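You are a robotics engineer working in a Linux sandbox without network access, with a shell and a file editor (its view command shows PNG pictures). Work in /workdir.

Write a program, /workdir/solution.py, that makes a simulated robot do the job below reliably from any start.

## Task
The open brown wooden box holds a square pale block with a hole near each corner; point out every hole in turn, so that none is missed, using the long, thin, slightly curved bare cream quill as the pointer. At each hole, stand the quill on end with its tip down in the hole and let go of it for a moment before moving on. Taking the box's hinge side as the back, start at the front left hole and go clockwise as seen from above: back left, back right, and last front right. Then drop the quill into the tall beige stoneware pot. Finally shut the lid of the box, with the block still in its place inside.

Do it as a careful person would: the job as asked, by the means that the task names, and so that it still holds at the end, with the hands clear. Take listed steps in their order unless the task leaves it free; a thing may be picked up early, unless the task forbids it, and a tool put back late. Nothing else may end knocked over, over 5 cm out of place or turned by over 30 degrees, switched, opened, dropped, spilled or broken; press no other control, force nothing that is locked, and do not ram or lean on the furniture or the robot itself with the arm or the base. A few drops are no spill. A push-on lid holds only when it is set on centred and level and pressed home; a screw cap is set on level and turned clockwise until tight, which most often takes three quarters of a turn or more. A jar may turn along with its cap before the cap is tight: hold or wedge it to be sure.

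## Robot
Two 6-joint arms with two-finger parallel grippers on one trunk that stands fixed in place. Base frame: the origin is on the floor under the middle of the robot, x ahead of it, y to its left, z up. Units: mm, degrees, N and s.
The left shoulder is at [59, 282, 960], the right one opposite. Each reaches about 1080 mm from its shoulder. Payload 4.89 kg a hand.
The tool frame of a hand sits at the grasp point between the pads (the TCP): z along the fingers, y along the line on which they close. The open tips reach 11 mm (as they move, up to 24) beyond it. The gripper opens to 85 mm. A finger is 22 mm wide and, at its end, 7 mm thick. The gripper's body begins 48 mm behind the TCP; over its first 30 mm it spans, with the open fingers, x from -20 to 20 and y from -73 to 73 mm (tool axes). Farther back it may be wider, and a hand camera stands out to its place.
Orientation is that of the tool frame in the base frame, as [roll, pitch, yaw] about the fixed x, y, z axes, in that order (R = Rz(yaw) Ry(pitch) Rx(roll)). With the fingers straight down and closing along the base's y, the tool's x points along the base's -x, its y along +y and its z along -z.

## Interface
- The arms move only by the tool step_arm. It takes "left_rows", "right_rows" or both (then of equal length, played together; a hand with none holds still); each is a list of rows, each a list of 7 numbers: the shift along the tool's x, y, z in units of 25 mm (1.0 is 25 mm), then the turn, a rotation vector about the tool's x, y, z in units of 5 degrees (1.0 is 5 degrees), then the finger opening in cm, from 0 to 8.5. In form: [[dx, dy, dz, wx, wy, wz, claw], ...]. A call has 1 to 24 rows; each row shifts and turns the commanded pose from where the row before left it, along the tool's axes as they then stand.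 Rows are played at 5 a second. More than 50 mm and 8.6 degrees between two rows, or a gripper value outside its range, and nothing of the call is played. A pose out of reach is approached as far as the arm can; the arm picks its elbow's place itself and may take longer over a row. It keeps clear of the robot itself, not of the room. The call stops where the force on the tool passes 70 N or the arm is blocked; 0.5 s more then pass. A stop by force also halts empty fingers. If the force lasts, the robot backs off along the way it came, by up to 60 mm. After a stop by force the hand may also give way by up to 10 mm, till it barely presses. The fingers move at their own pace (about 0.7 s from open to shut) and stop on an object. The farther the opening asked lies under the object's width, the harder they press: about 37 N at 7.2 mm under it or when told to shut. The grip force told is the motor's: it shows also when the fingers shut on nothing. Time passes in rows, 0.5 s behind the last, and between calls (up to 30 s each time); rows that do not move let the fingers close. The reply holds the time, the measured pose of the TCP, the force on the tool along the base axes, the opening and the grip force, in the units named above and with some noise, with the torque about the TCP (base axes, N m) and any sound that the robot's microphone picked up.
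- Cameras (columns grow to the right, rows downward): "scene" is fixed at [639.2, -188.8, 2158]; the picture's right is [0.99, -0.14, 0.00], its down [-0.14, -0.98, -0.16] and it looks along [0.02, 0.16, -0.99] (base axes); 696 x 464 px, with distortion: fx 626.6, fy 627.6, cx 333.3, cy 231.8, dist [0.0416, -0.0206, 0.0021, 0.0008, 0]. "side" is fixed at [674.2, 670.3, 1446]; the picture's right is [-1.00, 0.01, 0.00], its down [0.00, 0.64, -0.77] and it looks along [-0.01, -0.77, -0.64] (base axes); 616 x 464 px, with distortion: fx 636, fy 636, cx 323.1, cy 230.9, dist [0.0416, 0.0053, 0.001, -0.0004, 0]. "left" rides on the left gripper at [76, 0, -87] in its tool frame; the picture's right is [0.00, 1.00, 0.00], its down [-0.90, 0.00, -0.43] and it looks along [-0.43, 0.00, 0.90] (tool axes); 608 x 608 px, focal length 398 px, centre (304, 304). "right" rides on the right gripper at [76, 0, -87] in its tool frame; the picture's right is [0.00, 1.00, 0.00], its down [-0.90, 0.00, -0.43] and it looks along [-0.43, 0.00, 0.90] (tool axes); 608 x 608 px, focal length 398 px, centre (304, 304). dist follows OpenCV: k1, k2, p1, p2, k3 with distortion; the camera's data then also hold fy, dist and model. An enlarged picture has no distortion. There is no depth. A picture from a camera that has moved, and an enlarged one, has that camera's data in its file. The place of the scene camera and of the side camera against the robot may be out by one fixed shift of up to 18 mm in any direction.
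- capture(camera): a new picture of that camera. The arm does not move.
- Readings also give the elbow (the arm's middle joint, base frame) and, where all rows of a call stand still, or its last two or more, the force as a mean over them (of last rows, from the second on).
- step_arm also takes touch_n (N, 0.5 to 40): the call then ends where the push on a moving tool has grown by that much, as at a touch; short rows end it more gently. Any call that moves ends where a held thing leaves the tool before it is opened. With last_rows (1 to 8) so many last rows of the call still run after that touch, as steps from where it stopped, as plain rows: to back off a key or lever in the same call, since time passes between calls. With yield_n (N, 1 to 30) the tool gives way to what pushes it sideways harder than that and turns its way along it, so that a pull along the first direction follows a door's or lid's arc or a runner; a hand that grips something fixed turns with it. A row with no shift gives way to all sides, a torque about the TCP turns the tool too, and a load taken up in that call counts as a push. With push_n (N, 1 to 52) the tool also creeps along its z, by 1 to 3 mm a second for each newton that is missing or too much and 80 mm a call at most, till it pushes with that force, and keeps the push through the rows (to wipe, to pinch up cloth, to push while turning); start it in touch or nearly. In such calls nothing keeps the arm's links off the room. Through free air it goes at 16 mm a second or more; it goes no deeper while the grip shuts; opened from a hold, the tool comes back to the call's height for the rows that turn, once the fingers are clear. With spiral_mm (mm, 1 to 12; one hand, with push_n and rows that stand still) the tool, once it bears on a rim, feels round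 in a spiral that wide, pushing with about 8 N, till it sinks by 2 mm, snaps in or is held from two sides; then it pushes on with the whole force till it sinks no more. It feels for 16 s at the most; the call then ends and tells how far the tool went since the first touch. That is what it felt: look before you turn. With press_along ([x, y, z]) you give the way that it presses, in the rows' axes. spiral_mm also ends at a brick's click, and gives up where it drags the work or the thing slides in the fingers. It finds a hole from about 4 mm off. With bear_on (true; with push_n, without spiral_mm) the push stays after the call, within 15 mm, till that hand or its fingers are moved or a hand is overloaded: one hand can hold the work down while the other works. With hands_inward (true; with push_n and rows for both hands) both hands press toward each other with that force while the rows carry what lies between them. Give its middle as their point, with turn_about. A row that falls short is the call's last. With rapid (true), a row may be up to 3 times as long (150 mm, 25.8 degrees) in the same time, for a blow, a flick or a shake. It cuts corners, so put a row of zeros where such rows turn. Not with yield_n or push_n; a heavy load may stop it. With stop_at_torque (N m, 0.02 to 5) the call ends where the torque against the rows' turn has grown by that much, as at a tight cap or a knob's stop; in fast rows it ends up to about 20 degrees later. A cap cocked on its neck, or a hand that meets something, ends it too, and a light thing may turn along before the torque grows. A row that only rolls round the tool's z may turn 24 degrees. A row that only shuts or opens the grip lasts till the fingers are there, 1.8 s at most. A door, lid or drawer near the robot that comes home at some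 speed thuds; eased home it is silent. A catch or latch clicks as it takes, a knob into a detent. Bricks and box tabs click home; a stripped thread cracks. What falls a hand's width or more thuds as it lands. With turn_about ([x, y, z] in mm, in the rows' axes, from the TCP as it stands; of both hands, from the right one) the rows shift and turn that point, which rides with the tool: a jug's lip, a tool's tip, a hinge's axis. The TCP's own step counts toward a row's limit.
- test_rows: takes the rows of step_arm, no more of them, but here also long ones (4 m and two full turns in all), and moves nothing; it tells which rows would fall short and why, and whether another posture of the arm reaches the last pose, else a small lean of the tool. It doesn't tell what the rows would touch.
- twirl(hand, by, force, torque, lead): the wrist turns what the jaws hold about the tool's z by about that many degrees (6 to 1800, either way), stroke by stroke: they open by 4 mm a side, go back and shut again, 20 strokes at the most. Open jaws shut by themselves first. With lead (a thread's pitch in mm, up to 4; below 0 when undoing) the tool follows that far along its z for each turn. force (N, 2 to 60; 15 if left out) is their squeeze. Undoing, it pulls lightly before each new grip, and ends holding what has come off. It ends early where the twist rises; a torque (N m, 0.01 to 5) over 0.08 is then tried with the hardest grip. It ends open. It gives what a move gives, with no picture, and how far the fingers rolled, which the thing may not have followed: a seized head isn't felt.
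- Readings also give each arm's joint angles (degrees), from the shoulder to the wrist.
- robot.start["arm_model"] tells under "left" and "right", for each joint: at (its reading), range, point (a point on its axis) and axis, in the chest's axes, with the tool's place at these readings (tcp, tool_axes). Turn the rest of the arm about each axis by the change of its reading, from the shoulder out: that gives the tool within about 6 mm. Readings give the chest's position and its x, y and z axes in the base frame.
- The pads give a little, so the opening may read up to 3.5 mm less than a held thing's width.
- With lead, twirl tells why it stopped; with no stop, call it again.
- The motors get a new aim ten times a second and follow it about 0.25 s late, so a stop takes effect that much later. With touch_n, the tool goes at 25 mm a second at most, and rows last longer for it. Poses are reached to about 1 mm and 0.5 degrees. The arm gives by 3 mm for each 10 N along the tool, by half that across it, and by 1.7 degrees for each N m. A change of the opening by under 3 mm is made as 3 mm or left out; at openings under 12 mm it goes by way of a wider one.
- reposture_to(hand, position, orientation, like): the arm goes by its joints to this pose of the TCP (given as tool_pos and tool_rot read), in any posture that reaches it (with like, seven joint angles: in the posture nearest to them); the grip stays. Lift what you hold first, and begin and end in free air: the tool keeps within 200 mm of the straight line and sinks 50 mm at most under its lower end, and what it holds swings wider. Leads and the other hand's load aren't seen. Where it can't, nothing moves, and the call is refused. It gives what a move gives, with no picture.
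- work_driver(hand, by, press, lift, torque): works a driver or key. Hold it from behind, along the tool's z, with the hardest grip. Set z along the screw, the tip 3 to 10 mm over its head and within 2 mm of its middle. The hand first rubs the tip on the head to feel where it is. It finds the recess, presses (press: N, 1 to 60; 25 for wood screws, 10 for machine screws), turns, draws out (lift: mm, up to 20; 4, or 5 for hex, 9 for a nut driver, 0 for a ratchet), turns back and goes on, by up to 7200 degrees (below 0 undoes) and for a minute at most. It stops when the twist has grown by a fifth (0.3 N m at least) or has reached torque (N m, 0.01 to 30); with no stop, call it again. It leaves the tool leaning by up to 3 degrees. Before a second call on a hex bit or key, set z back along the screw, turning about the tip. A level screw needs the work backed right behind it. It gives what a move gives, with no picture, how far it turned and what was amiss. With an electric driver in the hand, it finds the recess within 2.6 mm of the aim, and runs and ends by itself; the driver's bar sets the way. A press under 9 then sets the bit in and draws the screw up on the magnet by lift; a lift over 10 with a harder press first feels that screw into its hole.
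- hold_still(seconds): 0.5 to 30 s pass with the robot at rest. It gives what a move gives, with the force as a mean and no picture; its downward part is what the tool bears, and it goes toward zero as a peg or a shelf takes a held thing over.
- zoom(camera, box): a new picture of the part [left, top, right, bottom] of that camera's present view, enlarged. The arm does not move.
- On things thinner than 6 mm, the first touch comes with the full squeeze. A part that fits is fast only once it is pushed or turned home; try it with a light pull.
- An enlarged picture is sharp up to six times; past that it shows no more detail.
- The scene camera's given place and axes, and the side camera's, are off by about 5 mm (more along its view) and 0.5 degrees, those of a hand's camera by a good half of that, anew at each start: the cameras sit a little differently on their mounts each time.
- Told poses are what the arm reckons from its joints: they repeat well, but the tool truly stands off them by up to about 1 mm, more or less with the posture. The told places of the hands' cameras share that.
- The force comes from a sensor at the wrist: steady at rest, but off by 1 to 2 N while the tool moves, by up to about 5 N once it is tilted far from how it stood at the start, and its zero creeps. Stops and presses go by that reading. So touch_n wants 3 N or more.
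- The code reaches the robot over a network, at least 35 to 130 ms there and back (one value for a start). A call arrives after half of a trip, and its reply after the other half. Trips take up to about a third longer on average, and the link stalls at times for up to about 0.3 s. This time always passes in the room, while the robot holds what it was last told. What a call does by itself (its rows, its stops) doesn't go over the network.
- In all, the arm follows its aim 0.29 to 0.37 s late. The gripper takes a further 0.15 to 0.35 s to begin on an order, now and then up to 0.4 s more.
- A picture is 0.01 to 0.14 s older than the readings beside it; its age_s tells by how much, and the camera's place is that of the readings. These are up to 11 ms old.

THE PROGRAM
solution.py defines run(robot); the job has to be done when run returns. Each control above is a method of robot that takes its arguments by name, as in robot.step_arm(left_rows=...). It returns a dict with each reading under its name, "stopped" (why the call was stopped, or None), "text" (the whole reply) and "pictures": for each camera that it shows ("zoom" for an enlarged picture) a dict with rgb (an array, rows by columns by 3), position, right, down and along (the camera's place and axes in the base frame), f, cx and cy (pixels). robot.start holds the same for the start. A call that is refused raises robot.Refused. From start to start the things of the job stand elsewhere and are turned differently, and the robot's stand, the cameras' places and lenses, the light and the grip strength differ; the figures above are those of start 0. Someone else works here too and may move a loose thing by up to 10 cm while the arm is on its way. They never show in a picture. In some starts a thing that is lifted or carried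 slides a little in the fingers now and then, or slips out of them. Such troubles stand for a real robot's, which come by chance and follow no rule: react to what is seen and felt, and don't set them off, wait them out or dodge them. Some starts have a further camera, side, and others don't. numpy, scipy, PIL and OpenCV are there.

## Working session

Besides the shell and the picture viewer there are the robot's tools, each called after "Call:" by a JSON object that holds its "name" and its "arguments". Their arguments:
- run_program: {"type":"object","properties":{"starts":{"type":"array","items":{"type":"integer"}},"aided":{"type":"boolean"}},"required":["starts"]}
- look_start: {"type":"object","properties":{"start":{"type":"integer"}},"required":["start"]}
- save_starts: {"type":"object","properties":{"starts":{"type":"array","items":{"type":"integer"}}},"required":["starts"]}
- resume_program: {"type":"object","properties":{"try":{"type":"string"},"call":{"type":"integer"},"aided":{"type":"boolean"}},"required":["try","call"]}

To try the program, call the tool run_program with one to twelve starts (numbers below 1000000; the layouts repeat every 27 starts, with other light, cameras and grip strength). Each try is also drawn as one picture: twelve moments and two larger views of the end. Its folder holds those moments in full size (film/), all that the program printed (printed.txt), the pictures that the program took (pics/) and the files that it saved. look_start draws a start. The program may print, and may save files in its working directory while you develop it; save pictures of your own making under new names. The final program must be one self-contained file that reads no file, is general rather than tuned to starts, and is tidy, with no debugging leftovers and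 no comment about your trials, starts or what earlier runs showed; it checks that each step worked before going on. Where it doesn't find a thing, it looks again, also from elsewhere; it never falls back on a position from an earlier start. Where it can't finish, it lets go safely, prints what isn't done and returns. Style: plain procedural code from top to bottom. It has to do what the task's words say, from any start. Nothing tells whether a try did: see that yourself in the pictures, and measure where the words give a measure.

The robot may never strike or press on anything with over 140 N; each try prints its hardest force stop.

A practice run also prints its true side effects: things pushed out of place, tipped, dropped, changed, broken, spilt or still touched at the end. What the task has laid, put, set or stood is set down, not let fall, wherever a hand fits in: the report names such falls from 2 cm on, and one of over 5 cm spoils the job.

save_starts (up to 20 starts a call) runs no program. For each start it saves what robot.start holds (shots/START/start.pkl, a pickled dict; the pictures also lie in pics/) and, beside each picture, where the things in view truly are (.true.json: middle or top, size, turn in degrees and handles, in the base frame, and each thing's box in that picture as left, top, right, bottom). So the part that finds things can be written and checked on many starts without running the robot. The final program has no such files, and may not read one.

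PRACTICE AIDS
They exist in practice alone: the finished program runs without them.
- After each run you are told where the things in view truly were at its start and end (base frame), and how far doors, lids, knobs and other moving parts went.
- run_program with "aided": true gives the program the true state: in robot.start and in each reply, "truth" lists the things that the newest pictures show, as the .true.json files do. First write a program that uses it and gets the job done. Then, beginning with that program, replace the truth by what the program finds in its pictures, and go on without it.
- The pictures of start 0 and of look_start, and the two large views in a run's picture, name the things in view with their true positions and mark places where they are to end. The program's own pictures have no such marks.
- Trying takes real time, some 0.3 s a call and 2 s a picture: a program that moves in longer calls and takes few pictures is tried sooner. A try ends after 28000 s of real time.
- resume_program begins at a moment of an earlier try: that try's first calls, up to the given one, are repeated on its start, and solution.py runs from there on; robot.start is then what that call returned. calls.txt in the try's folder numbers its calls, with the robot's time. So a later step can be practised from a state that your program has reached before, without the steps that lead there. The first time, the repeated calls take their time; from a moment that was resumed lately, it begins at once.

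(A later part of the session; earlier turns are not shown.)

```bash
cd /workdir/dev; cat p4_quillsee.py p7_end.py dbg.py
```

```text
# ---------------------------------------------------------------- seeing the quill
#
# What is known of the quill is kept as marks (station, point, direction, doubt): the quill's middle line at that
# station lies level with the point along the direction, to within the doubt.

def hidden(view, points):
    """Which points the box, the pot, the block or a hand hide from the view."""
    eye = lens_frame(view)[0]
    rays, lengths = unit(eye - points), norm(eye - points)
    probes = points[:, None] + rays[:, None] * np.arange(2, 130, 3.0)[:, None]
    covered = (room_distance(probes.reshape(-1, 3)).reshape(len(points), -1) < 0.5).any(1)
    balls = view.arms[norm(view.arms[:, :3] - eye) > view.arms[:, 3] + 20]
    offsets = balls[None, :, :3] - points[:, None]
    nearest = np.clip((offsets * rays[:, None]).sum(2), 0, lengths[:, None])
    return covered | (norm(offsets - nearest[..., None] * rays[:, None]) < balls[:, 3]).any(1)


def trace(view, quill, spread, with_ends=True):
    """Look for the quill in the view, up to spread = (tip, bow, cut end, lengthwise) mm off its guessed pose."""
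    step, eye, axis = 0.2, lens_frame(view)[0], quill[1][:, 0]
    stations = np.arange(-spread[3] - 5, QUILL_LENGTH + spread[3] + 5, 0.5)
    points = place(quill, quill_line(stations))
    across = unit(np.cross(axis, points - eye))
    middle = int((1.3 * max(spread[0], spread[2]) + spread[1] + 5) / step)
    offsets = np.arange(-middle, middle + 1) * step
    image = paleness(smoothed(view, points[len(points) // 2], 0.2))
    sharp = sample(image, project(view, points[:, None] + offsets[:, None] * across[:, None]))
    strip = ndimage.convolve1d(sharp, np.full(7, 1 / 7), axis=0)

    # A bar has an edge on either side; one that is paler than its ground counts most.
    rise = np.nan_to_num(np.roll(strip, -3, 1) - np.roll(strip, 3, 1))
    radii = np.interp(stations, QUILL_X, np.maximum(QUILL_RADIUS, 1.4))
    rows, columns, reach = np.arange(len(stations))[:, None], np.arange(len(offsets)), np.round(radii / step).astype(int)[:, None]
    left, right = rise[rows, (columns - reach) % len(offsets)], -rise[rows, (columns + reach) % len(offsets)]
    bar = np.tanh(np.maximum(np.minimum(left, right), 0.4 * np.minimum(np.abs(left), np.abs(right))) / 0.04)

    share, bow = stations / QUILL_LENGTH, quill_line(stations)[:, 1] / max(QUILL_BOW)
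    shapes = np.array(list(itertools.product(*(np.arange(-s, s + 0.01, d) for s, d in zip(spread, (0.5, 1.0, 0.5))))))
    curves = np.round(shapes @ np.array([1 - share, bow, share])[:, ::6] / step).astype(int) + middle
    weight = ((stations > 0) & (stations < QUILL_LENGTH))[::6]
    best = shapes[(bar[rows[::6, 0], curves] @ weight).argmax()]
    curve = np.round(best @ [1 - share, bow, share] / step).astype(int) + middle

    # Each edge is then placed by itself.
    near = np.arange(-4, 5)
    edges = [(curve[:, None] + sign * reach + near)[rows[:, 0], np.abs(rise[rows, curve[:, None] + sign * reach + near]).argmax(1)]
             for sign in (-1, 1)]
    centres = points + across * ((offsets[edges[0]] + offsets[edges[1]]) / 2)[:, None]
    strength = bar[rows, curve[:, None] + np.arange(-2, 3)].max(1)
    in_view = np.isfinite(strip[rows[:, 0], curve]) & ~hidden(view, centres)

    # An end counts only where it shows against an even ground.
    ground = np.nan_to_num(np.mean([sharp[rows, curve[:, None] + sign * np.arange(14, 19)] for sign in (-1, 1)], (0, 2)))
    paler = np.nan_to_num(sharp[rows, curve[:, None] + np.arange(-3, 4)].mean(1) - ground)
    contrast, ends, slide = np.abs(paler), {}, 0.0
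    for station, inward in ((QUILL_LENGTH, -1), (0.0, 1)) if with_ends else ():
        places = np.flatnonzero(np.abs(stations - station) <= spread[3])
        inner, outer = (places[:, None] + sign * inward * np.arange(1, 9) for sign in (1, -1))
        drop = contrast[inner].mean(1) - contrast[outer].mean(1)
        even = np.abs(ground[inner].mean(1) - ground[outer].mean(1)) < 0.6 * drop
        last = [np.sum(strength[i::-inward][3:33] > 0.6) < 4 for i in places]
        drop *= even & last & in_view[inner].all(1) & in_view[outer].all(1)
        if drop.max() > 0.04:
            end = places[drop.argmax()]
            point = points[end] + across[end] * offsets[curve[end]]
            slant = abs(axis @ unit(point - eye))
            ends[station] = point + inward * axis * QUILL_RADIUS[0] * slant / np.sqrt(1.05 - slant ** 2)
            slide = (ends[station] - points[end]) @ axis + stations[end] - station

    on_quill = in_view & (stations - slide > 2) & (stations - slide < QUILL_LENGTH - 2)
    found = on_quill & (strength > 0.45)
    marks = [(stations[i] - slide, centres[i], unit(np.cross(axis, centres[i] - eye)), 0.35 / strength[i])
             for i in np.flatnonzero(found) if i % 4 == 0]
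    marks += [(station, point, unit(np.cross(np.cross(axis, point - eye), point - eye)), 0.4) for station, point in ends.items()]
    return SimpleNamespace(marks=marks, ends=ends, seen=found.sum() / 2, open=on_quill.sum() / 2, stations=stations[found] - slide,
                           widths=(edges[1] - edges[0])[found] * step, pale=(found & (paler > 0.08)).sum() / 2)


def ties(station, point, doubts, directions=np.eye(3)):
    return [(station, point, direction, doubt) for direction, doubt in zip(directions.T, doubts)]


def fit_quill(marks, guess):
    """The quill's pose that suits the marks best."""
    stations, points, directions, doubts = (np.array(column) for column in zip(*marks))
    share, arch = stations / QUILL_LENGTH, max(QUILL_BOW)
    blend = np.column_stack([1 - share, quill_line(stations)[:, 1] / arch, share])

    def misfit(x):
        tip, bow, end = x.reshape(3, 3)
        shape = [(norm(end - tip) - QUILL_LENGTH) / 0.5, (norm(bow) - arch) / 0.4, bow @ unit(end - tip) / 0.1]
        return np.r_[((blend @ x.reshape(3, 3) - points) * directions).sum(1) / doubts, shape]

    start = np.r_[guess[0], arch * guess[1][:, 1], place(guess, [QUILL_LENGTH, 0, 0])]
    rough = optimize.least_squares(misfit, start, loss="soft_l1").x
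    tip, bow, end = optimize.least_squares(misfit, rough, loss="cauchy", f_scale=1.5).x.reshape(3, 3)
    return tip, axes(end - tip, bow)[:, [2, 0, 1]]


def measure_quill(views, guess, spread, known, with_ends=(True,) * 4):
    """The quill's pose from the views and the marks known beforehand, and what each view showed of it."""
    loose = [mark for station in (0, 60, 120) for mark in ties(station, place(guess, quill_line(station)), [15] * 3)]
    quill = guess
    for reach in (spread, (2, 1, 2, max(spread[3] / 2, 3)), (1, 1, 1, 3)):
        traces = [trace(view, quill, reach, flag) for view, flag in zip(views, with_ends)]
        marks = [mark for t in traces if t.seen > 12 for mark in t.marks]
        quill = fit_quill(marks + known + loose, quill)
    return quill, traces


def spot_quill(view, frame, half):
    """Likely frames of the quill lying in the frame's plane: bare pale lines as long as it is, the clearest first."""
    image, grid = top_view(view, frame, half, 1.0)
    pale = cv2.GaussianBlur(paleness(image), (0, 0), 0.8)
    size = int(norm(pale.shape))
    headings, scores = np.arange(0, 180, 4), []
    for heading in headings:
        matrix = cv2.getRotationMatrix2D((pale.shape[1] / 2, pale.shape[0] / 2), -float(heading), 1)
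        matrix[:, 2] += (size - np.array(pale.shape[::-1])) / 2
        strip = cv2.blur(np.nan_to_num(cv2.warpAffine(pale, matrix, (size, size), borderValue=np.nan), nan=2), (1, 7))
        left, right, far_left, far_right = (np.roll(strip, n, 1) for n in (5, -5, 16, -16))
        ridge = np.tanh(np.maximum(strip - np.maximum(left, right) - 0.02, 0) / 0.07)
        vane = np.minimum(np.maximum(np.abs(left - far_left), np.abs(right - far_right)) + np.abs(left - right), 0.2) / 0.2
        body = cv2.blur(cv2.dilate(ridge * (1 - 0.4 * vane), np.ones((1, 5))), (3, 110))
        beyond = cv2.blur(cv2.dilate(ridge, np.ones((1, 7))), (3, 14))
        score = body - 0.3 * (np.roll(beyond, 72, 0) + np.roll(beyond, -72, 0))
        scores.append(cv2.warpAffine(score, matrix, pale.shape[::-1], flags=cv2.WARP_INVERSE_MAP | cv2.INTER_LINEAR))
    found = []
    for i, j in peaks(np.max(scores, 0) * (grid[..., 0] < S.box[0][0] + CLUTTER), 4, 30, 0.45):
        spin = frame[1] @ turn(headings[np.argmax([score[i, j] for score in scores])] * UP)
        found.append((grid[i, j] - spin @ [QUILL_LENGTH / 2, 1.5, 0], spin))
        RAW.append((grid[i, j], np.max(scores, 0)[i, j]))
    return found


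def reversed_quill(quill):
    return compose(quill, (np.array([QUILL_LENGTH, 0, 0]), turn([0, 180, 0])))


def on_bench():
    return [(station, (S.table + 1.9) * UP, UP, 0.3) for station in (0, 60, 120)]


def shape_error(seen, reverse=False):
    """How far the widths that were seen are from the quill's, in mm."""
    stations = QUILL_LENGTH - seen.stations if reverse else seen.stations
    misfit = seen.widths - 2 * np.interp(stations, QUILL_X, QUILL_RADIUS)
    return np.abs(misfit - np.clip(np.median(misfit), -0.3, 0.3)).mean()


def identify_quill(view, guess):
    """The quill's pose if it is the quill that lies on the bench near the guess; else None.

    Among the feathers behind the box only a shaft with both its ends in sight will do.
    """
    quill, (seen,) = measure_quill([view], guess, (7, 5, 7, 12), on_bench())
    if seen.seen > 60 and shape_error(seen, True) < shape_error(seen):
        quill, (seen,) = measure_quill([view], reversed_quill(quill), (2, 1, 2, 6), on_bench())
    slack = [abs((point - place(quill, quill_line(station))) @ quill[1][:, 0]) for station, point in seen.ends.items()]
    DBG('ident', view, place(quill, [60, 1.5, 0]), heading_of(quill[1][:, 0]), seen.seen, seen.open, np.array(slack), seen.seen > 5 and round(shape_error(seen), 2))
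    if seen.seen < 95 or not slack or max(slack) > 3:
        return None
    beside_box = place(quill, [60, 0, 0])[0] < S.box[0][0] + FREE_STRIP[1] + 20
    return quill if shape_error(seen) < (0.34 if len(slack) == 2 else 0.25 * beside_box) else None


def pale_lines(view, point):
    """A picture that is near 1 on pale bars as wide as the quill would be at the point, and 0 elsewhere."""
    pale = paleness(smoothed(view, point, 0.7))
    reach = 4.5 * view.focal[0] / norm(point - view.told[0])
    ridge = np.max([pale - np.maximum(moved(pale, u * reach), moved(pale, -u * reach)) for u in compass(12)[:6]], 0)
    return np.tanh(np.maximum(ridge - 0.02, 0) / 0.07).astype(np.float32)


def by_hinge(points, within):
    """Which points lie along the gap under the open lid, where the bench shows through as a pale line."""
    return norm((local(S.box, points) - HINGE)[:, ::2]) < within


def spot_fallen(views, middle):
    """Likely frames of the quill in any position around the middle: pale lines on which the views agree."""
    step, corner = 2.0, np.array([middle[0] - 150, middle[1] - 170, S.table + 2])
    grid = corner + step * np.indices((150, 170, 80)).transpose(1, 2, 3, 0).reshape(150 * 170, 80, 3)
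    votes = [np.nan_to_num(sample(pale_lines(view, middle), project(view, grid))) for view in views]
    votes = np.sort(votes, 0)[:-1].mean(0).ravel()
    strong = np.argsort(-votes)[:20000]
    points = grid.reshape(-1, 3)[strong]
    strong = strong[(room_distance(points) > 0.5) & ~by_hinge(points, 12)]
    volume = np.zeros(len(votes))
    volume[strong] = votes[strong]
    volume = ndimage.maximum_filter(volume.reshape(150, 170, 80), 2)
    a, b = grid.reshape(-1, 3)[np.random.default_rng(0).choice(strong[:3000], (2, 60000))]
    a, b = (ends[np.abs(norm(a - b) - 70) < 40][:15000] for ends in (a, b))
    lines = (a + b)[:, None] / 2 + unit(b - a)[:, None] * np.arange(-110, 111, step)[:, None]
    along = ndimage.map_coordinates(volume, np.moveaxis((lines - corner) / step + 0.5, -1, 0), order=1)
    scores, found = ndimage.uniform_filter1d(along, int(QUILL_LENGTH / step), mode="constant"), []
    centres, best = lines[np.arange(len(lines)), scores.argmax(1)], scores.max(1)
    while len(found) < 5 and best.max() > 0.12:
        centre, axis = centres[best.argmax()], unit(b - a)[best.argmax()]
        RAW.append((centre, axis, best.max()))
        found.append((centre - axis * QUILL_LENGTH / 2, axes(axis, np.array([0.3, 0.2, 1]))[:, [2, 0, 1]]))
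        best[(norm(np.cross(centres - centre, axis)) < 8) & (np.abs(unit(b - a) @ axis) > 0.95)] = 0
    return found


def seated(number):
    """The guessed pose of the quill standing in the hole, and the marks that the hole gives."""
    hole = place(S.block, HOLES[number])
    marks = ties(0, hole - HOLE_DEPTH * UP, [1.2, 1.2, 0.6]) + ties(HOLE_DEPTH, hole, [0.8, 0.8, 1])
    return (hole - HOLE_DEPTH * UP, axes(UP, S.block[1][:, 1])[:, [2, 0, 1]]), marks


def identify_fallen(views, guess, spread, known):
    """How surely the views show the quill near the guess, and its pose, with the lower end taken for its tip."""
    quill, traces = measure_quill(views, guess if guess[1][2, 0] > 0 else reversed_quill(guess), spread, known)
    points = quill_balls(quill)[:, :3]
    traces = [t for t, view in zip(traces, views) if abs(quill[1][:, 0] @ unit(view.told[0] - points[6])) < 0.985]
    DBG('fallen', place(quill, [60, 1.5, 0]), quill[1][:, 0], [(float(t.seen), float(t.open), float(t.pale), list(t.ends)) for t in traces], room_distance(points).min(), points[:, 2].min() - S.table)
    resting = min(room_distance(points).min(), points[:, 2].min() - S.table) < 8
    if not resting or sum(t.seen > 45 for t in traces) < 3 or points[6, 0] > S.box[0][0] + CLUTTER or by_hinge(points, 22).mean() > 0.6:
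        return 0.0, quill
    ends = sum(len(t.ends) for t in traces)
    return sum(t.seen + t.pale for t in traces) / sum(t.open for t in traces) + 0.1 * min(ends, 4), quill


def fallen_in(views, middle):
    """The quill's pose if the views show it around the middle, in a hole or in any other position; else None."""
    found = [identify_fallen(views, guess, (6, 6, 6, 16), []) for guess in spot_fallen(views, middle)]
    if norm(middle - S.block[0]) < 100:
        found += [identify_fallen(views, guess, (3, 6, 30, 4), known) for guess, known in map(seated, range(4))]
    merit, quill = max(found + [(0.0, None)], key=lambda pair: pair[0])
    RAW.append(found)
    return quill if merit > 1.7 else None


# ---------------------------------------------------------------- the pot

def check_pot(hand):
    """See where the pot stands while this hand holds the quill over it; tells whether it is still where it was."""
    before, pose = S.pot, pot_watching_pose(OTHER[hand])
    if pose is not None:
        set_fingers(OTHER[hand], 85)
        travel(OTHER[hand], pose)
    if not (pose is not None and follow_pot(look(OTHER[hand])) or follow_pot(look(hand))) or norm(S.pot - before) > 20:
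        lay_down("pot")
        find_pot()
        raise Trouble("the pot wasn't where it had been")
    return norm(S.pot - before) < 6


def leans_in_pot(view):
    """How long a piece of the quill the view shows running from the pot's floor up to its wall."""
    tip, seen = S.pot - (POT_HEIGHT - 10) * UP, []
    for x, y in compass(14):
        aside = np.array([x, y, 0]) * (POT_MOUTH - 2)
        quill = tip, axes(S.pot + aside - tip, aside)[:, [2, 0, 1]]
        seen.append(trace(view, quill, (14, 4, 8, 0), False).seen)
    DBG('inpot', view, np.array(seen))
    return max(seen)


def seen_in_pot():
    for hand, offset in itertools.product(sorted(HANDS, key=lambda hand: norm(pose_of(hand)[0] - S.pot)), ((-25, 0), (0, 25))):
        pose = viewing_pose(hand, S.pot + [*offset, 240], S.pot)
        if pose is not None:
            set_fingers(hand, 85)
            travel(hand, pose)
            if leans_in_pot(look_closely(hand, S.pot, 50)) > 70:
                return True
    return False


def drop_in_pot():
    """Lower the quill into the pot as far as the hand allows, and let it go."""
    if S.lost is not None and norm((S.lost - S.pot)[:2]) < 100 and seen_in_pot():
        return
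    hand = fetch("pot")
    lift_out(hand)
    for _ in range(3):
        entry = pot_entry(hand, S.grasp)
        if entry is None:
            raise Trouble("the hand can't get at the pot")
        heading, tip = entry
        travel(hand, upright_pose(S.grasp, S.pot + 35 * UP, heading))
        if check_pot(hand):
            break
    tip[:2] = S.pot[:2]
    above, inside = upright_pose(S.grasp, S.pot + 25 * UP, heading), upright_pose(S.grasp, tip, heading)
    glide(hand, above, step=10)
    glide(hand, inside, step=5, touch_n=3.5)
    say(hand, 'pot', held_quill()[0] - tip, tip)
    if held_quill()[0][2] > tip[2] + 40:
        glide(hand, above, step=10)
        lay_down(None)
        raise Trouble("the quill doesn't go into the pot")
    S.holder, S.lost = None, tip
    set_fingers(hand, PICK_OPENING)
    play(hand, [], rest=3)
    glide(hand, shifted(pose_of(hand), 50 * UP - 20 * pose_of(hand)[1][:, 2]), step=10)
    if not seen_in_pot():
        raise Trouble("the quill isn't seen in the pot")


# ---------------------------------------------------------------- the lid

def knob_pose(angle, lean, gap=0.0):
    """The tool's pose with the knob between the finger tips. The hand turns with the lid as far as the bench allows."""
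    orientation = S.box[1] @ turn([0, 180 - min(90 - angle + lean, 70), 0])
    return place(lid_frame(angle), KNOB + [0, 0, gap + 0.15 * abs(lean)]) - 14 * orientation[:, 2], orientation


def behind_lid(lean):
    """The poses just above the lid's edge and beside its knob, both well behind its face."""
    beside = knob_pose(S.lid, lean, 8)
    return shifted(beside, -36 * lid_frame(S.lid)[1][:, 0]), beside


def lid_is_shut(hand):
    """Whether both cameras see the lid's knob where it is with the lid down."""
    knob = place(lid_frame(0), KNOB)
    post_watcher(hand)
    post_watcher(OTHER[hand])
    around, votes = np.indices((29, 29, 41)).transpose(1, 2, 3, 0).reshape(29 * 29, 41, 3) - [14, 14, 10], []
    for view in (look(hand), look(OTHER[hand])):
        shade, reach = np.log(smoothed(view, knob, 2.0)[..., 1] + 6), 11 * view.focal[0] / norm(knob - view.told[0])
        brighter = shade - np.max([moved(shade, u * reach) for u in compass(10)], 0)
        votes.append(np.nan_to_num(sample(brighter, project(view, knob + around)), nan=-1).ravel())
        DBG('knobview', view)
    best = np.sum(votes, 0).argmax()
    DBG('knobseen', around.reshape(-1, 3)[best], np.array(votes)[:, best])
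    return np.min(votes, 0)[best] > 0.2 and around.reshape(-1, 3)[best, 2] < 6


def shut_lid():
    """Take the lid by its knob and lead it down."""
    hands = sorted(HANDS, key=lambda hand: norm(S.arms[hand].base - S.box[0]))
    if S.lid < 45:
        if lid_is_shut(hands[0]):
            return
        if measure_box([look(hand) for hand in HANDS], range(48, 106, 3))[1] < 0.5:
            S.lid = 0.0
            raise Trouble("the lid is seen neither shut nor open")
    check_box(hands[1])
    if norm(local(S.box, S.block[0])[:2]) > 25:
        raise Trouble("the block isn't in its place")
    choices = [(hand, lean) for hand in hands for lean in range(-4, 25, 2)
               if all(solve_arm(hand, shifted(pose, 6 * S.box[1][:, 0])) is not None for pose in behind_lid(lean))]
    if not choices:
        raise Trouble("no hand can get at the lid's knob")
    hand, lean = choices[0]
    set_fingers(hand, 30)
    travel(hand, behind_lid(lean)[0])
    post_watcher(OTHER[hand])
    if measure_box([look(hand), look(OTHER[hand])], S.lid + np.arange(-12, 13, 3))[1] < 0.5:
        raise Trouble("the lid isn't where it was")
    above, beside = behind_lid(lean)
    glide(hand, above, step=8)
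    if glide(hand, beside, step=3, touch_n=4):
        glide(hand, above, step=8)
        raise Trouble("the fingers touch the lid's edge")
    start = S.lid - 2
    glide(hand, knob_pose(start, lean), step=3, rest=2)
    set_fingers(hand, 9)
    say(hand, 'knob', lean)
    try:
        if not 10 < S.reading[hand + "_gripper_width"] < 14:
            raise Trouble("the fingers missed the knob")
        S.lid = 0.0
        play(hand, [knob_pose(angle, lean) for angle in np.arange(start - 3, 12, -3)])
        say(hand, 'low')
        play(hand, [knob_pose(angle, lean) for angle in np.arange(12, -4, -1)], rest=0, touch_n=5)
        say(hand, 'down', pose_of(hand)[0] - knob_pose(0, lean)[0])
    finally:
        set_fingers(hand, 30)
        glide(hand, shifted(pose_of(hand), 45 * unit(0.8 * UP - pose_of(hand)[1][:, 2])), step=10)
    if not lid_is_shut(hand):
        raise Trouble("the lid isn't seen to be shut")


# ---------------------------------------------------------------- the job

def take_stock():
    """After a mishap: find out whether the quill is still in the fingers."""
    hand, S.holder = S.holder, None
    if hand is not None:
        play(hand, [], rest=3)
        if holds(hand):
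            S.holder = hand
        else:
            S.lost = place(compose(pose_of(hand), S.grasp), [60, 0, 0])
            glide(hand, raised(hand, pose_of(hand), 40), step=15)
            set_fingers(hand, PICK_OPENING)


def attempt(step, *arguments):
    """Try the step till it works, or till the same trouble keeps coming back."""
    troubles = []
    while True:
        try:
            if troubles:
                take_stock()
            return step(*arguments)
        except Trouble as trouble:
            print("Trouble:", trouble)
            TROUBLE(step.__name__, trouble)
            troubles.append(str(trouble))
            if len(troubles) == 14 or str(trouble) not in (SLIPPED, MISSED) and troubles.count(str(trouble)) == 3:
                raise


def put_away():
    if S.holder is not None:
        lift_out(S.holder)
        lay_down(None)


def withdraw():
    """Lay down the quill if it is still held, and take both hands back."""
    for step in [(put_away,)] + [(travel, hand, S.home[hand]) for hand in HANDS]:
        try:
            attempt(*step)
        except Trouble:
            print("The hands couldn't be cleared.")


def run(robot):
    begin(robot)
    steps = [("finding the box", find_box), ("finding the pot", find_pot)]
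    steps += [("pointing out the %s hole" % name, point_out, number) for number, name in enumerate(HOLE_NAMES)]
    steps += [("dropping the quill into the pot", drop_in_pot), ("shutting the lid", shut_lid)]
    try:
        while steps:
            attempt(*steps[0][1:])
            DBG('done', steps[0][0], S.reading['t'])
            steps.pop(0)
        print("Done.")
    except (Trouble, robot.Refused) as trouble:
        print("Not done (%s): %s." % (trouble, ", ".join(step[0] for step in steps)))
    withdraw()


# ---- development helpers
import pickle
np.set_printoptions(precision=2,suppress=True,linewidth=200)
def keep(name,v):
    cv2.imwrite(name+'.png',v.rgb[:,:,::-1]);pickle.dump(dict(view=vars(v),reading={k:x for k,x in S.reading.items() if k not in('pictures','arm_model','text')},mount=S.mount,opening=S.opening),open(name+'.pkl','wb'));return v
def truth(r,name):
    for x in r.get('truth',[]):
        if x['name']==name:return x
def qtruth(cams=('left','right','side','scene')):
    for c in cams:
        t=truth(S.robot.capture(camera=c),'curved long quill')
        if t:return t
def qframe(t):
    R=turn([0,0,t['yaw']]);R=R@turn([0,0,180])@turn([0,0,0]);x=-R[:,0];R=turn([0,0,t['yaw']])@turn([180,0,0])
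    return np.array(t['centre'])-R@[60,1.5,0],R
def aided_world(r):
    h=np.array(truth(r,'first jig hole')['top'])+[19,-19,0]
    S.box=(np.array([h[0],h[1],760.]),np.eye(3));S.block=(np.array([h[0],h[1],783.]),np.eye(3))
    S.pot=np.array([*truth(r,'stoneware feather pot')['centre'][:2],885.])
def say(h,*a):
    r=S.reading;LOG(*a,'|',h,'F',r[h+'_force'],'w',r[h+'_gripper_width'],r[h+'_grasp_force'])
def tool(az,th,roll=0): return turn([0,0,az])@turn([0,180-th,0])@turn([0,0,roll])
_n=[0]
def DBG(tag,*a):
    vs=[x for x in a if isinstance(x,SimpleNamespace) and hasattr(x,'rgb')]
    names=[]
    for v in vs:
        _n[0]+=1;names.append('%03d_%s'%(_n[0],tag))
        if hasattr(S.robot,'capture'):keep(names[-1],v)
    LOG(tag,*[n[:3] for n in names],*[(list(x) if isinstance(x,dict) else x) for x in a if not(isinstance(x,SimpleNamespace) and hasattr(x,'rgb'))])
def keep(name,v):
    st={k:x for k,x in vars(S).items() if k not in('robot','reading','views','sightings','arms')}
    cv2.imwrite(name+'.png',v.rgb[:,:,::-1]);pickle.dump(dict(view=vars(v),reading={k:x for k,x in S.reading.items() if k not in('pictures','arm_model','text')},state=st),open(name+'.pkl','wb'));return v
def overlay(v,Q=None,tr=None):
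    im=(255*(v.rgb[:,:,::-1]/255.)**.7).astype(np.uint8).copy()
    if Q is not None:
        s=np.arange(0,121,4.);P=place(Q,quill_line(s));n=unit(np.cross(Q[1][:,0],P-lens_frame(v)[0]))*np.interp(s,QUILL_X,QUILL_RADIUS)[:,None]
        for u in project(v,np.vstack([P+n,P-n])):cv2.circle(im,tuple(np.round(u*8).astype(int).clip(-9999,9999)),7,(255,255,0),-1,cv2.LINE_AA,3)
    if tr is not None:
        for m in tr.marks:cv2.circle(im,tuple(np.round(project(v,m[1])*8).astype(int)),8 if 0<m[0]<120 else 20,(0,0,255),-1,cv2.LINE_AA,3)
    return im
RAW=[]

def LOG(*a):
    a=[round(float(x),2) if isinstance(x,(float,np.floating)) else x for x in a]
    if hasattr(S.robot,'capture'):
        with open('log.txt','a') as f:print('%.0f'%S.reading['t'],*a,file=f)
    else:print(*a)
def TROUBLE(step,t):
    LOG('TROUBLE',step,t)
    if hasattr(S.robot,'capture'):
        for c in S.views:
            if c!='scene':DBG('trouble',view_of(S.robot.capture(camera=c)['pictures'][c],c))
        q=qtruth();LOG('TRUTH',q and (q['centre'],q['yaw'],q['tilt']))
```

```bash
cd /workdir/dev; cat p5_pick.py
```

```text
# ---------------------------------------------------------------- taking the quill

def held_quill():
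    return compose(pose_of(S.holder), S.grasp)


def upright_pose(grasp, tip, heading):
    """The tool's pose that holds the quill on end with its tip at the point, the fingers pointing at the heading."""
    orientation = axes(UP, level(heading)) @ axes(tangent(grasp, 20), UP).T
    return tip - orientation @ grasp[0], orientation


def hole_heading(hand, grasp, number):
    """The heading at which the hand can best stand the quill in the hole, or None."""
    hole, best = place(S.block, HOLES[number]), (3.0, None)
    straight = heading_of(S.box[1][:, 0])
    for heading in straight + np.arange(-60, 61, 5):
        joints = [solve_arm(hand, upright_pose(grasp, hole + height * UP, heading)) for height in (-HOLE_DEPTH, HOVER)]
        if all(q is not None for q in joints):
            balls = arm_balls(hand, joints[0], GRIP_OPENING)[0]
            room = min((room_distance(balls[:, :3]) - balls[:, 3]).min(), (balls[:, 2] - balls[:, 3]).min() - S.table - 15)
            merit = min(room, 12) + 0.1 * min(joints[0][2], joints[1][2], 45) - 0.03 * abs(heading - straight)
            if room > 2 and merit > best[0]:
                best = merit, heading
    return best[1]


def pot_entry(hand, grasp):
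    """The heading at which the hand gets the upright quill deepest into the pot, and the tip's place then; or None."""
    straight = heading_of(S.pot - S.arms[hand].base)
    for height, heading in itertools.product(range(12, 75, 4), straight + np.array([0, 20, -20, 40, -40, 60, -60, 80, -80])):
        tip = np.array([*S.pot[:2], S.table + height])
        poses = [upright_pose(grasp, tip + rise * UP, heading) for rise in (0, 50, POT_HEIGHT + 35 - height)]
        if all(is_free(hand, pose, PICK_OPENING, (40, 7, 0, -99)) for pose in poses):
            return heading, tip
    return None


def suits(hand, grasp, goal):
    """Whether the hand, so holding the quill, can take it to the goal: a hole's number or "pot"."""
    if grasp[0][0] < 55:
        return False
    return (pot_entry(hand, grasp) if goal == "pot" else hole_heading(hand, grasp, goal)) is not None


def lying_pose(quill, station, lean, swerve):
    """The tool's pose that pinches the lying quill at the station, and the quill's pose in the fingers then.

    The fingers lean towards the tip; with a swerve near 180 the hand is turned round.
    """
    point = place(quill, quill_line(station)) * [1, 1, 0] + S.table * UP
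    ahead = unit(turn(swerve * UP) @ -tangent(quill, station) * [1, 1, 0])
    orientation = axes(ahead * np.sin(np.radians(lean)) - UP * np.cos(np.radians(lean)), ahead)
    pose = point - orientation @ [-FINGER_HALF * np.sign(lean), 0, FINGER_END], orientation
    spin = turn(((swerve + 90) % 180 - 90) * UP)
    return pose, compose(inverse(pose), (point + spin @ (quill[0] - point), spin @ quill[1]))


def gets_down_to(hand, pose):
    resting = arm_balls(OTHER[hand], solve_arm(OTHER[hand], S.home[OTHER[hand]]), 85)[0]
    return all(is_free(hand, shifted(pose, rise * UP), PICK_OPENING, (-5, 4, 15, -99), resting) for rise in (0, 80, 40))


def working_grip(quill, goal, swerves=(0, 6, -6, 12, -12)):
    """A hand and a grip near the cut end, leaning so that the fingers will slope down over the box's rim; or None."""
    hands = sorted(HANDS, key=lambda hand: norm(S.arms[hand].base - (S.pot if goal == "pot" else S.block[0])))
    for swerve, lean, hand in itertools.product(swerves, (20, 15, 26), hands):
        pose, grasp = lying_pose(quill, GRIP_STATION, lean, swerve)
        if gets_down_to(hand, pose) and suits(hand, grasp, goal):
            return hand, (GRIP_STATION, lean, swerve)
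    return None


def any_grip(quill, stations):
    """A hand and a grip that will do to carry the quill to a handier place; or None."""
    leans = 0, 12, -12, 25, -25, 40, -40, 55
    for off, lean, station, about, hand in itertools.product((0, 12, -12, 24, -24), leans, stations, (0, 180), HANDS):
        if gets_down_to(hand, lying_pose(quill, station, lean, about + off)[0]):
            return hand, (station, lean, about + off)
    return None


def choose_grip(quill, goal):
    """After a miss another part of the quill is tried, since it may have sunk partly between two planks."""
    other_parts = ((), (116, 110), (4, 10), (60, 70, 50))[S.misses % 4]
    choice = any_grip(quill, other_parts) or working_grip(quill, goal) or any_grip(quill, (60, 80, 40, 100, 20, 110, 10))
    if choice is None:
        raise Trouble("no hand can get at the quill")
    return choice


def quill_in(view, frame, half):
    """The quill's pose if it lies on that part of the bench in the camera's present view; else None."""
    for guess in spot_quill(view, frame, half):
        quill = identify_quill(look_closely(view.camera, place(guess, quill_line([0, QUILL_LENGTH])), 22), guess)
        if quill is not None:
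            return quill
    return None


def find_quill():
    """The pose of the quill, which lies on the bench unless it has fallen into the box or against something."""
    middle = S.block[0] if S.lost is None or norm((S.lost - S.block[0])[:2]) < 120 else np.array([*S.lost[:2], S.block[0][2]])
    in_box = S.lost is not None and np.all(np.abs(local(S.box, S.lost)[:2]) < BOX_HALF + 10)
    quill = find_fallen(middle) if in_box else None
    for count, view in enumerate(overviews(S.lost) if quill is None else ()):
        quill = quill_in(view, *footprint(view, S.table + 2))
        if quill is None and count == 2 and S.lost is not None and not in_box:
            quill = find_fallen(middle)
        if quill is not None:
            break
    if quill is None:
        raise Trouble("the quill isn't found")
    return quill


def find_fallen(middle):
    views = []
    for hand, offset, roll in (("left", (-130, 50, 300), 0), ("left", (-40, 190, 300), 70),
                               ("right", (-10, -40, 340), -60), ("right", (-40, -190, 300), 70)):
        pose = viewing_pose(hand, middle + offset, middle + 30 * UP, roll)
        if pose is not None:
            set_fingers(hand, 85)
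            travel(hand, pose)
            views.append(look_closely(hand, middle + 30 * UP, 125))
            follow_block(views[-1])
    DBG('search', *views)
    return fallen_in(views, middle)


def follow_quill(hand, quill, spread, with_end):
    """The lying quill measured anew from above it; None if it no longer lies there."""
    view = look_closely(hand, place(quill, quill_line([0, QUILL_LENGTH])), 14)
    quill, (seen,) = measure_quill([view], quill, (spread, 2, spread, 6), on_bench() + [(0, quill[0], quill[1][:, 0], 3)])
    DBG('lying', view, place(quill, [60, 1.5, 0]), heading_of(quill[1][:, 0]), seen.seen, seen.open, list(seen.ends))
    return quill if seen.seen > max(0.8 * seen.open, 45) and (seen.ends or not with_end) else None


def approach_quill(quill, goal):
    """Bring a hand just above the lying quill, looking again on the way down since it may be moved."""
    for _ in range(4):
        hand, grip = choose_grip(quill, goal)
        DBG('grip', hand, grip)
        set_fingers(hand, PICK_OPENING)
        for height, spread in ((80, 6), (14, 3)):
            pose = lying_pose(quill, *grip)[0]
            travel(hand, shifted(pose, height * UP))
            last, quill = quill, follow_quill(hand, quill, spread, height > 50)
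            if quill is None:
                break
        else:
            return hand, *lying_pose(quill, *grip)
        travel(hand, raised(hand, pose, 170))
        quill = quill_in(look(hand), (place(last, [60, 0, 0]), np.eye(3)), [190, 190])
        if quill is None:
            break
    raise Trouble("the quill is no longer where it was seen")


def touch_down(hand, pose):
    """Lower the finger tips till they rest on the bench."""
    glide(hand, shifted(pose, 5 * UP), step=10, rest=2)
    glide(hand, shifted(pose, -4 * UP), step=1, rest=0, touch_n=3)


def pinch(hand, grasp, way_back):
    """Shut the fingers on the quill; if they miss it, draw them back."""
    opening = S.opening[hand]
    set_fingers(hand, 1)
    if not holds(hand):
        set_fingers(hand, opening)
        glide(hand, shifted(pose_of(hand), way_back), step=10, rest=3)
        S.misses += 1
        raise Trouble(MISSED)
    say(hand, 'pinched')
    S.holder, S.grasp, S.standing, S.lost, S.misses = hand, grasp, None, None, 0


def away_from_edge(hand, pose):
    """Poses that raise the quill and bring it in line with the box, where there is bench all round it."""
    off = S.box[0][0] - place(compose(pose, S.grasp), [60, 0, 0])[0]
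    for share in (1, 0.6, 0.3, 0):
        inward = shifted(pose, share * (off - np.clip(off, -20, 60)) * level(0) + 10 * UP)
        way = line(pose, inward, 20) + line(inward, shifted(inward, 45 * UP), 20)
        if all(is_free(hand, step, 1, (5, 10, 15, -99), other_balls(hand)) for step in way):
            break
    return way


def pick_lying(quill, goal):
    hand, pose, grasp = approach_quill(quill, goal)
    touch_down(hand, pose)
    play(hand, [shifted(pose_of(hand), -1.2 * UP)], rest=0)
    pinch(hand, grasp, 60 * UP)
    clear = shifted(pose, 15 * UP)
    play(hand, line(pose_of(hand), clear, 5) + away_from_edge(hand, clear))


def fallen_grip(quill):
    """The hand and pose with the most room to take the quill where it has come to rest."""
    best = 0.0, None
    for station, slant, roll, flip in itertools.product(range(8, 113, 8), range(30, 151, 15), range(0, 360, 20), (1, -1)):
        along = tangent(quill, station)
        inward = turn(roll * along) @ axes(along, np.array([0.1, 0, -1]))[:, 0]
        orientation = axes(inward * np.sin(np.radians(slant)) - along * np.cos(np.radians(slant)), -flip * along)
        if orientation[2, 2] > -0.25:
            continue
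        pose = place(quill, quill_line(station)) - (FINGER_END - 4) * orientation[:, 2], orientation
        balls = hand_balls(PICK_OPENING)
        points = place(pose, balls[:, :3])
        room = (np.minimum(room_distance(points), points[:, 2] - S.table) - balls[:, 3]).min()
        merit = min(room + 3, 11) - 0.04 * abs(slant - 90) - 2 * (1 + orientation[2, 2]) - 0.02 * abs(station - 60)
        for hand in HANDS:
            if merit > best[0] and all(is_free(hand, shifted(pose, shift), PICK_OPENING, (-3, -3, 0, -99))
                                       for shift in (0, -20 * orientation[:, 2], -50 * orientation[:, 2], 90 * UP)):
                best = merit, (hand, pose)
    if best[1] is None:
        raise Trouble("no hand can get at the fallen quill")
    DBG('fgrip', best[0], best[1][0], best[1][1][0] - S.block[0], best[1][1][1][:, 2], best[1][1][1][:, 0])
    return best[1]


def pick_fallen(quill):
    S.standing, S.lost = None, place(quill, [60, 0, 0])
    hand, pose = fallen_grip(quill)
    back, axis = -50 * pose[1][:, 2], quill[1][:, 0]
    set_fingers(hand, PICK_OPENING)
    try:
        S.standing = quill
        travel(hand, shifted(pose, back))
    finally:
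        S.standing = None
    glide(hand, shifted(pose, back / 4), step=8, rest=2)
    glide(hand, shifted(pose, -back / 15), step=2, rest=0, touch_n=3)
    say(hand, 'reached', pose_of(hand)[0] - pose[0])
    pinch(hand, compose(inverse(pose_of(hand)), quill), back)
    tool = pose_of(hand)
    out = shifted(tool, 16 * (axis * np.sign(axis[2]) if abs(axis[2]) > 0.85 else UP))
    play(hand, line(tool, out, 4) + line(out, shifted(tool, 90 * UP), 12))


def laying_pose(middle, heading):
    """The tool's pose that holds the quill level over the point, with the finger tips on the bench."""
    orientation = axes(level(heading), UP) @ axes(S.grasp[1][:, 0], -UP).T
    position = middle - orientation @ place(S.grasp, [60, 0, 0])
    position[2] = S.table - min(orientation[2] @ [x, 0, FINGER_END] for x in (-FINGER_HALF, FINGER_HALF))
    return position, orientation


def handy_place(hand, goal):
    """The tool's pose that lays the held quill on free bench between the things, where a working grip takes it."""
    near, far = S.box[0][0] + FREE_STRIP
    now = place(held_quill(), [60, 0, 0]) * [1, 1, 0] + (S.table + 2) * UP
    choices = itertools.product(range(-180, 181, 30), range(-300, 301, 30), range(-180, 180, 20))
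    off = now[0] - S.box[0][0] + 30
    for x, y, spin in sorted(choices, key=lambda c: np.hypot(c[0], c[1]) + 0.5 * abs(c[2]) + 2 * max(abs(off + c[0]) - 45, 0)):
        middle, heading = now + [x, y, 0], heading_of(held_quill()[1][:, 0]) + spin
        lying = [(middle + off * level(0) - 60 * level(heading + off), turn((heading + off) * UP)) for off in (0, 9, -9)]
        points = quill_balls(lying[0])[:, :3]
        across_planks = abs(level(heading)[0]) > 0.3
        if across_planks and near < points[:, 0].min() and points[:, 0].max() < far and room_distance(points).min() > 30:
            pose = laying_pose(middle, heading)
            if gets_down_to(hand, pose) and (goal is None or all(working_grip(quill, goal, (0,)) for quill in lying)):
                return pose
    raise Trouble("there is no free place to lay the quill")


def lay_down(goal):
    hand = S.holder
    pose = handy_place(hand, goal)
    travel(hand, shifted(pose, 50 * UP))
    touch_down(hand, pose)
    say(hand, 'laid', pose_of(hand)[0] - pose[0], place(held_quill(), [60, 0, 0]))
    S.holder = None
    set_fingers(hand, PICK_OPENING)
    glide(hand, shifted(pose, 60 * UP), step=15)


def rescue(quill, goal):
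    """Take the quill from an awkward position and lay it on the bench."""
    pick_fallen(quill)
    lay_down(goal)


def standing_grips(quill, hands):
    """Ways (hand, pose, grasp) to take the standing quill near its top, with the fingers sloping down."""
    point, along = place(quill, quill_line(GRIP_STATION)), tangent(quill, GRIP_STATION)
    straight = heading_of(S.box[1][:, 0])
    for hand, slant, heading in itertools.product(hands, (50, 60, 70, 80), sorted(range(-60, 61, 10), key=abs)):
        forward = axes(along, level(straight + heading))[:, 0]
        orientation = axes(forward * np.sin(np.radians(slant)) - along * np.cos(np.radians(slant)), -along)
        pose = point - GRIP_DEPTH * orientation[:, 2], orientation
        if all(is_free(hand, shifted(pose, shift), GRIP_OPENING, (15, 4, 0, -99))
               for shift in (0, -40 * orientation[:, 2], HOVER * UP)):
            yield hand, pose, compose(inverse(pose), quill)
```

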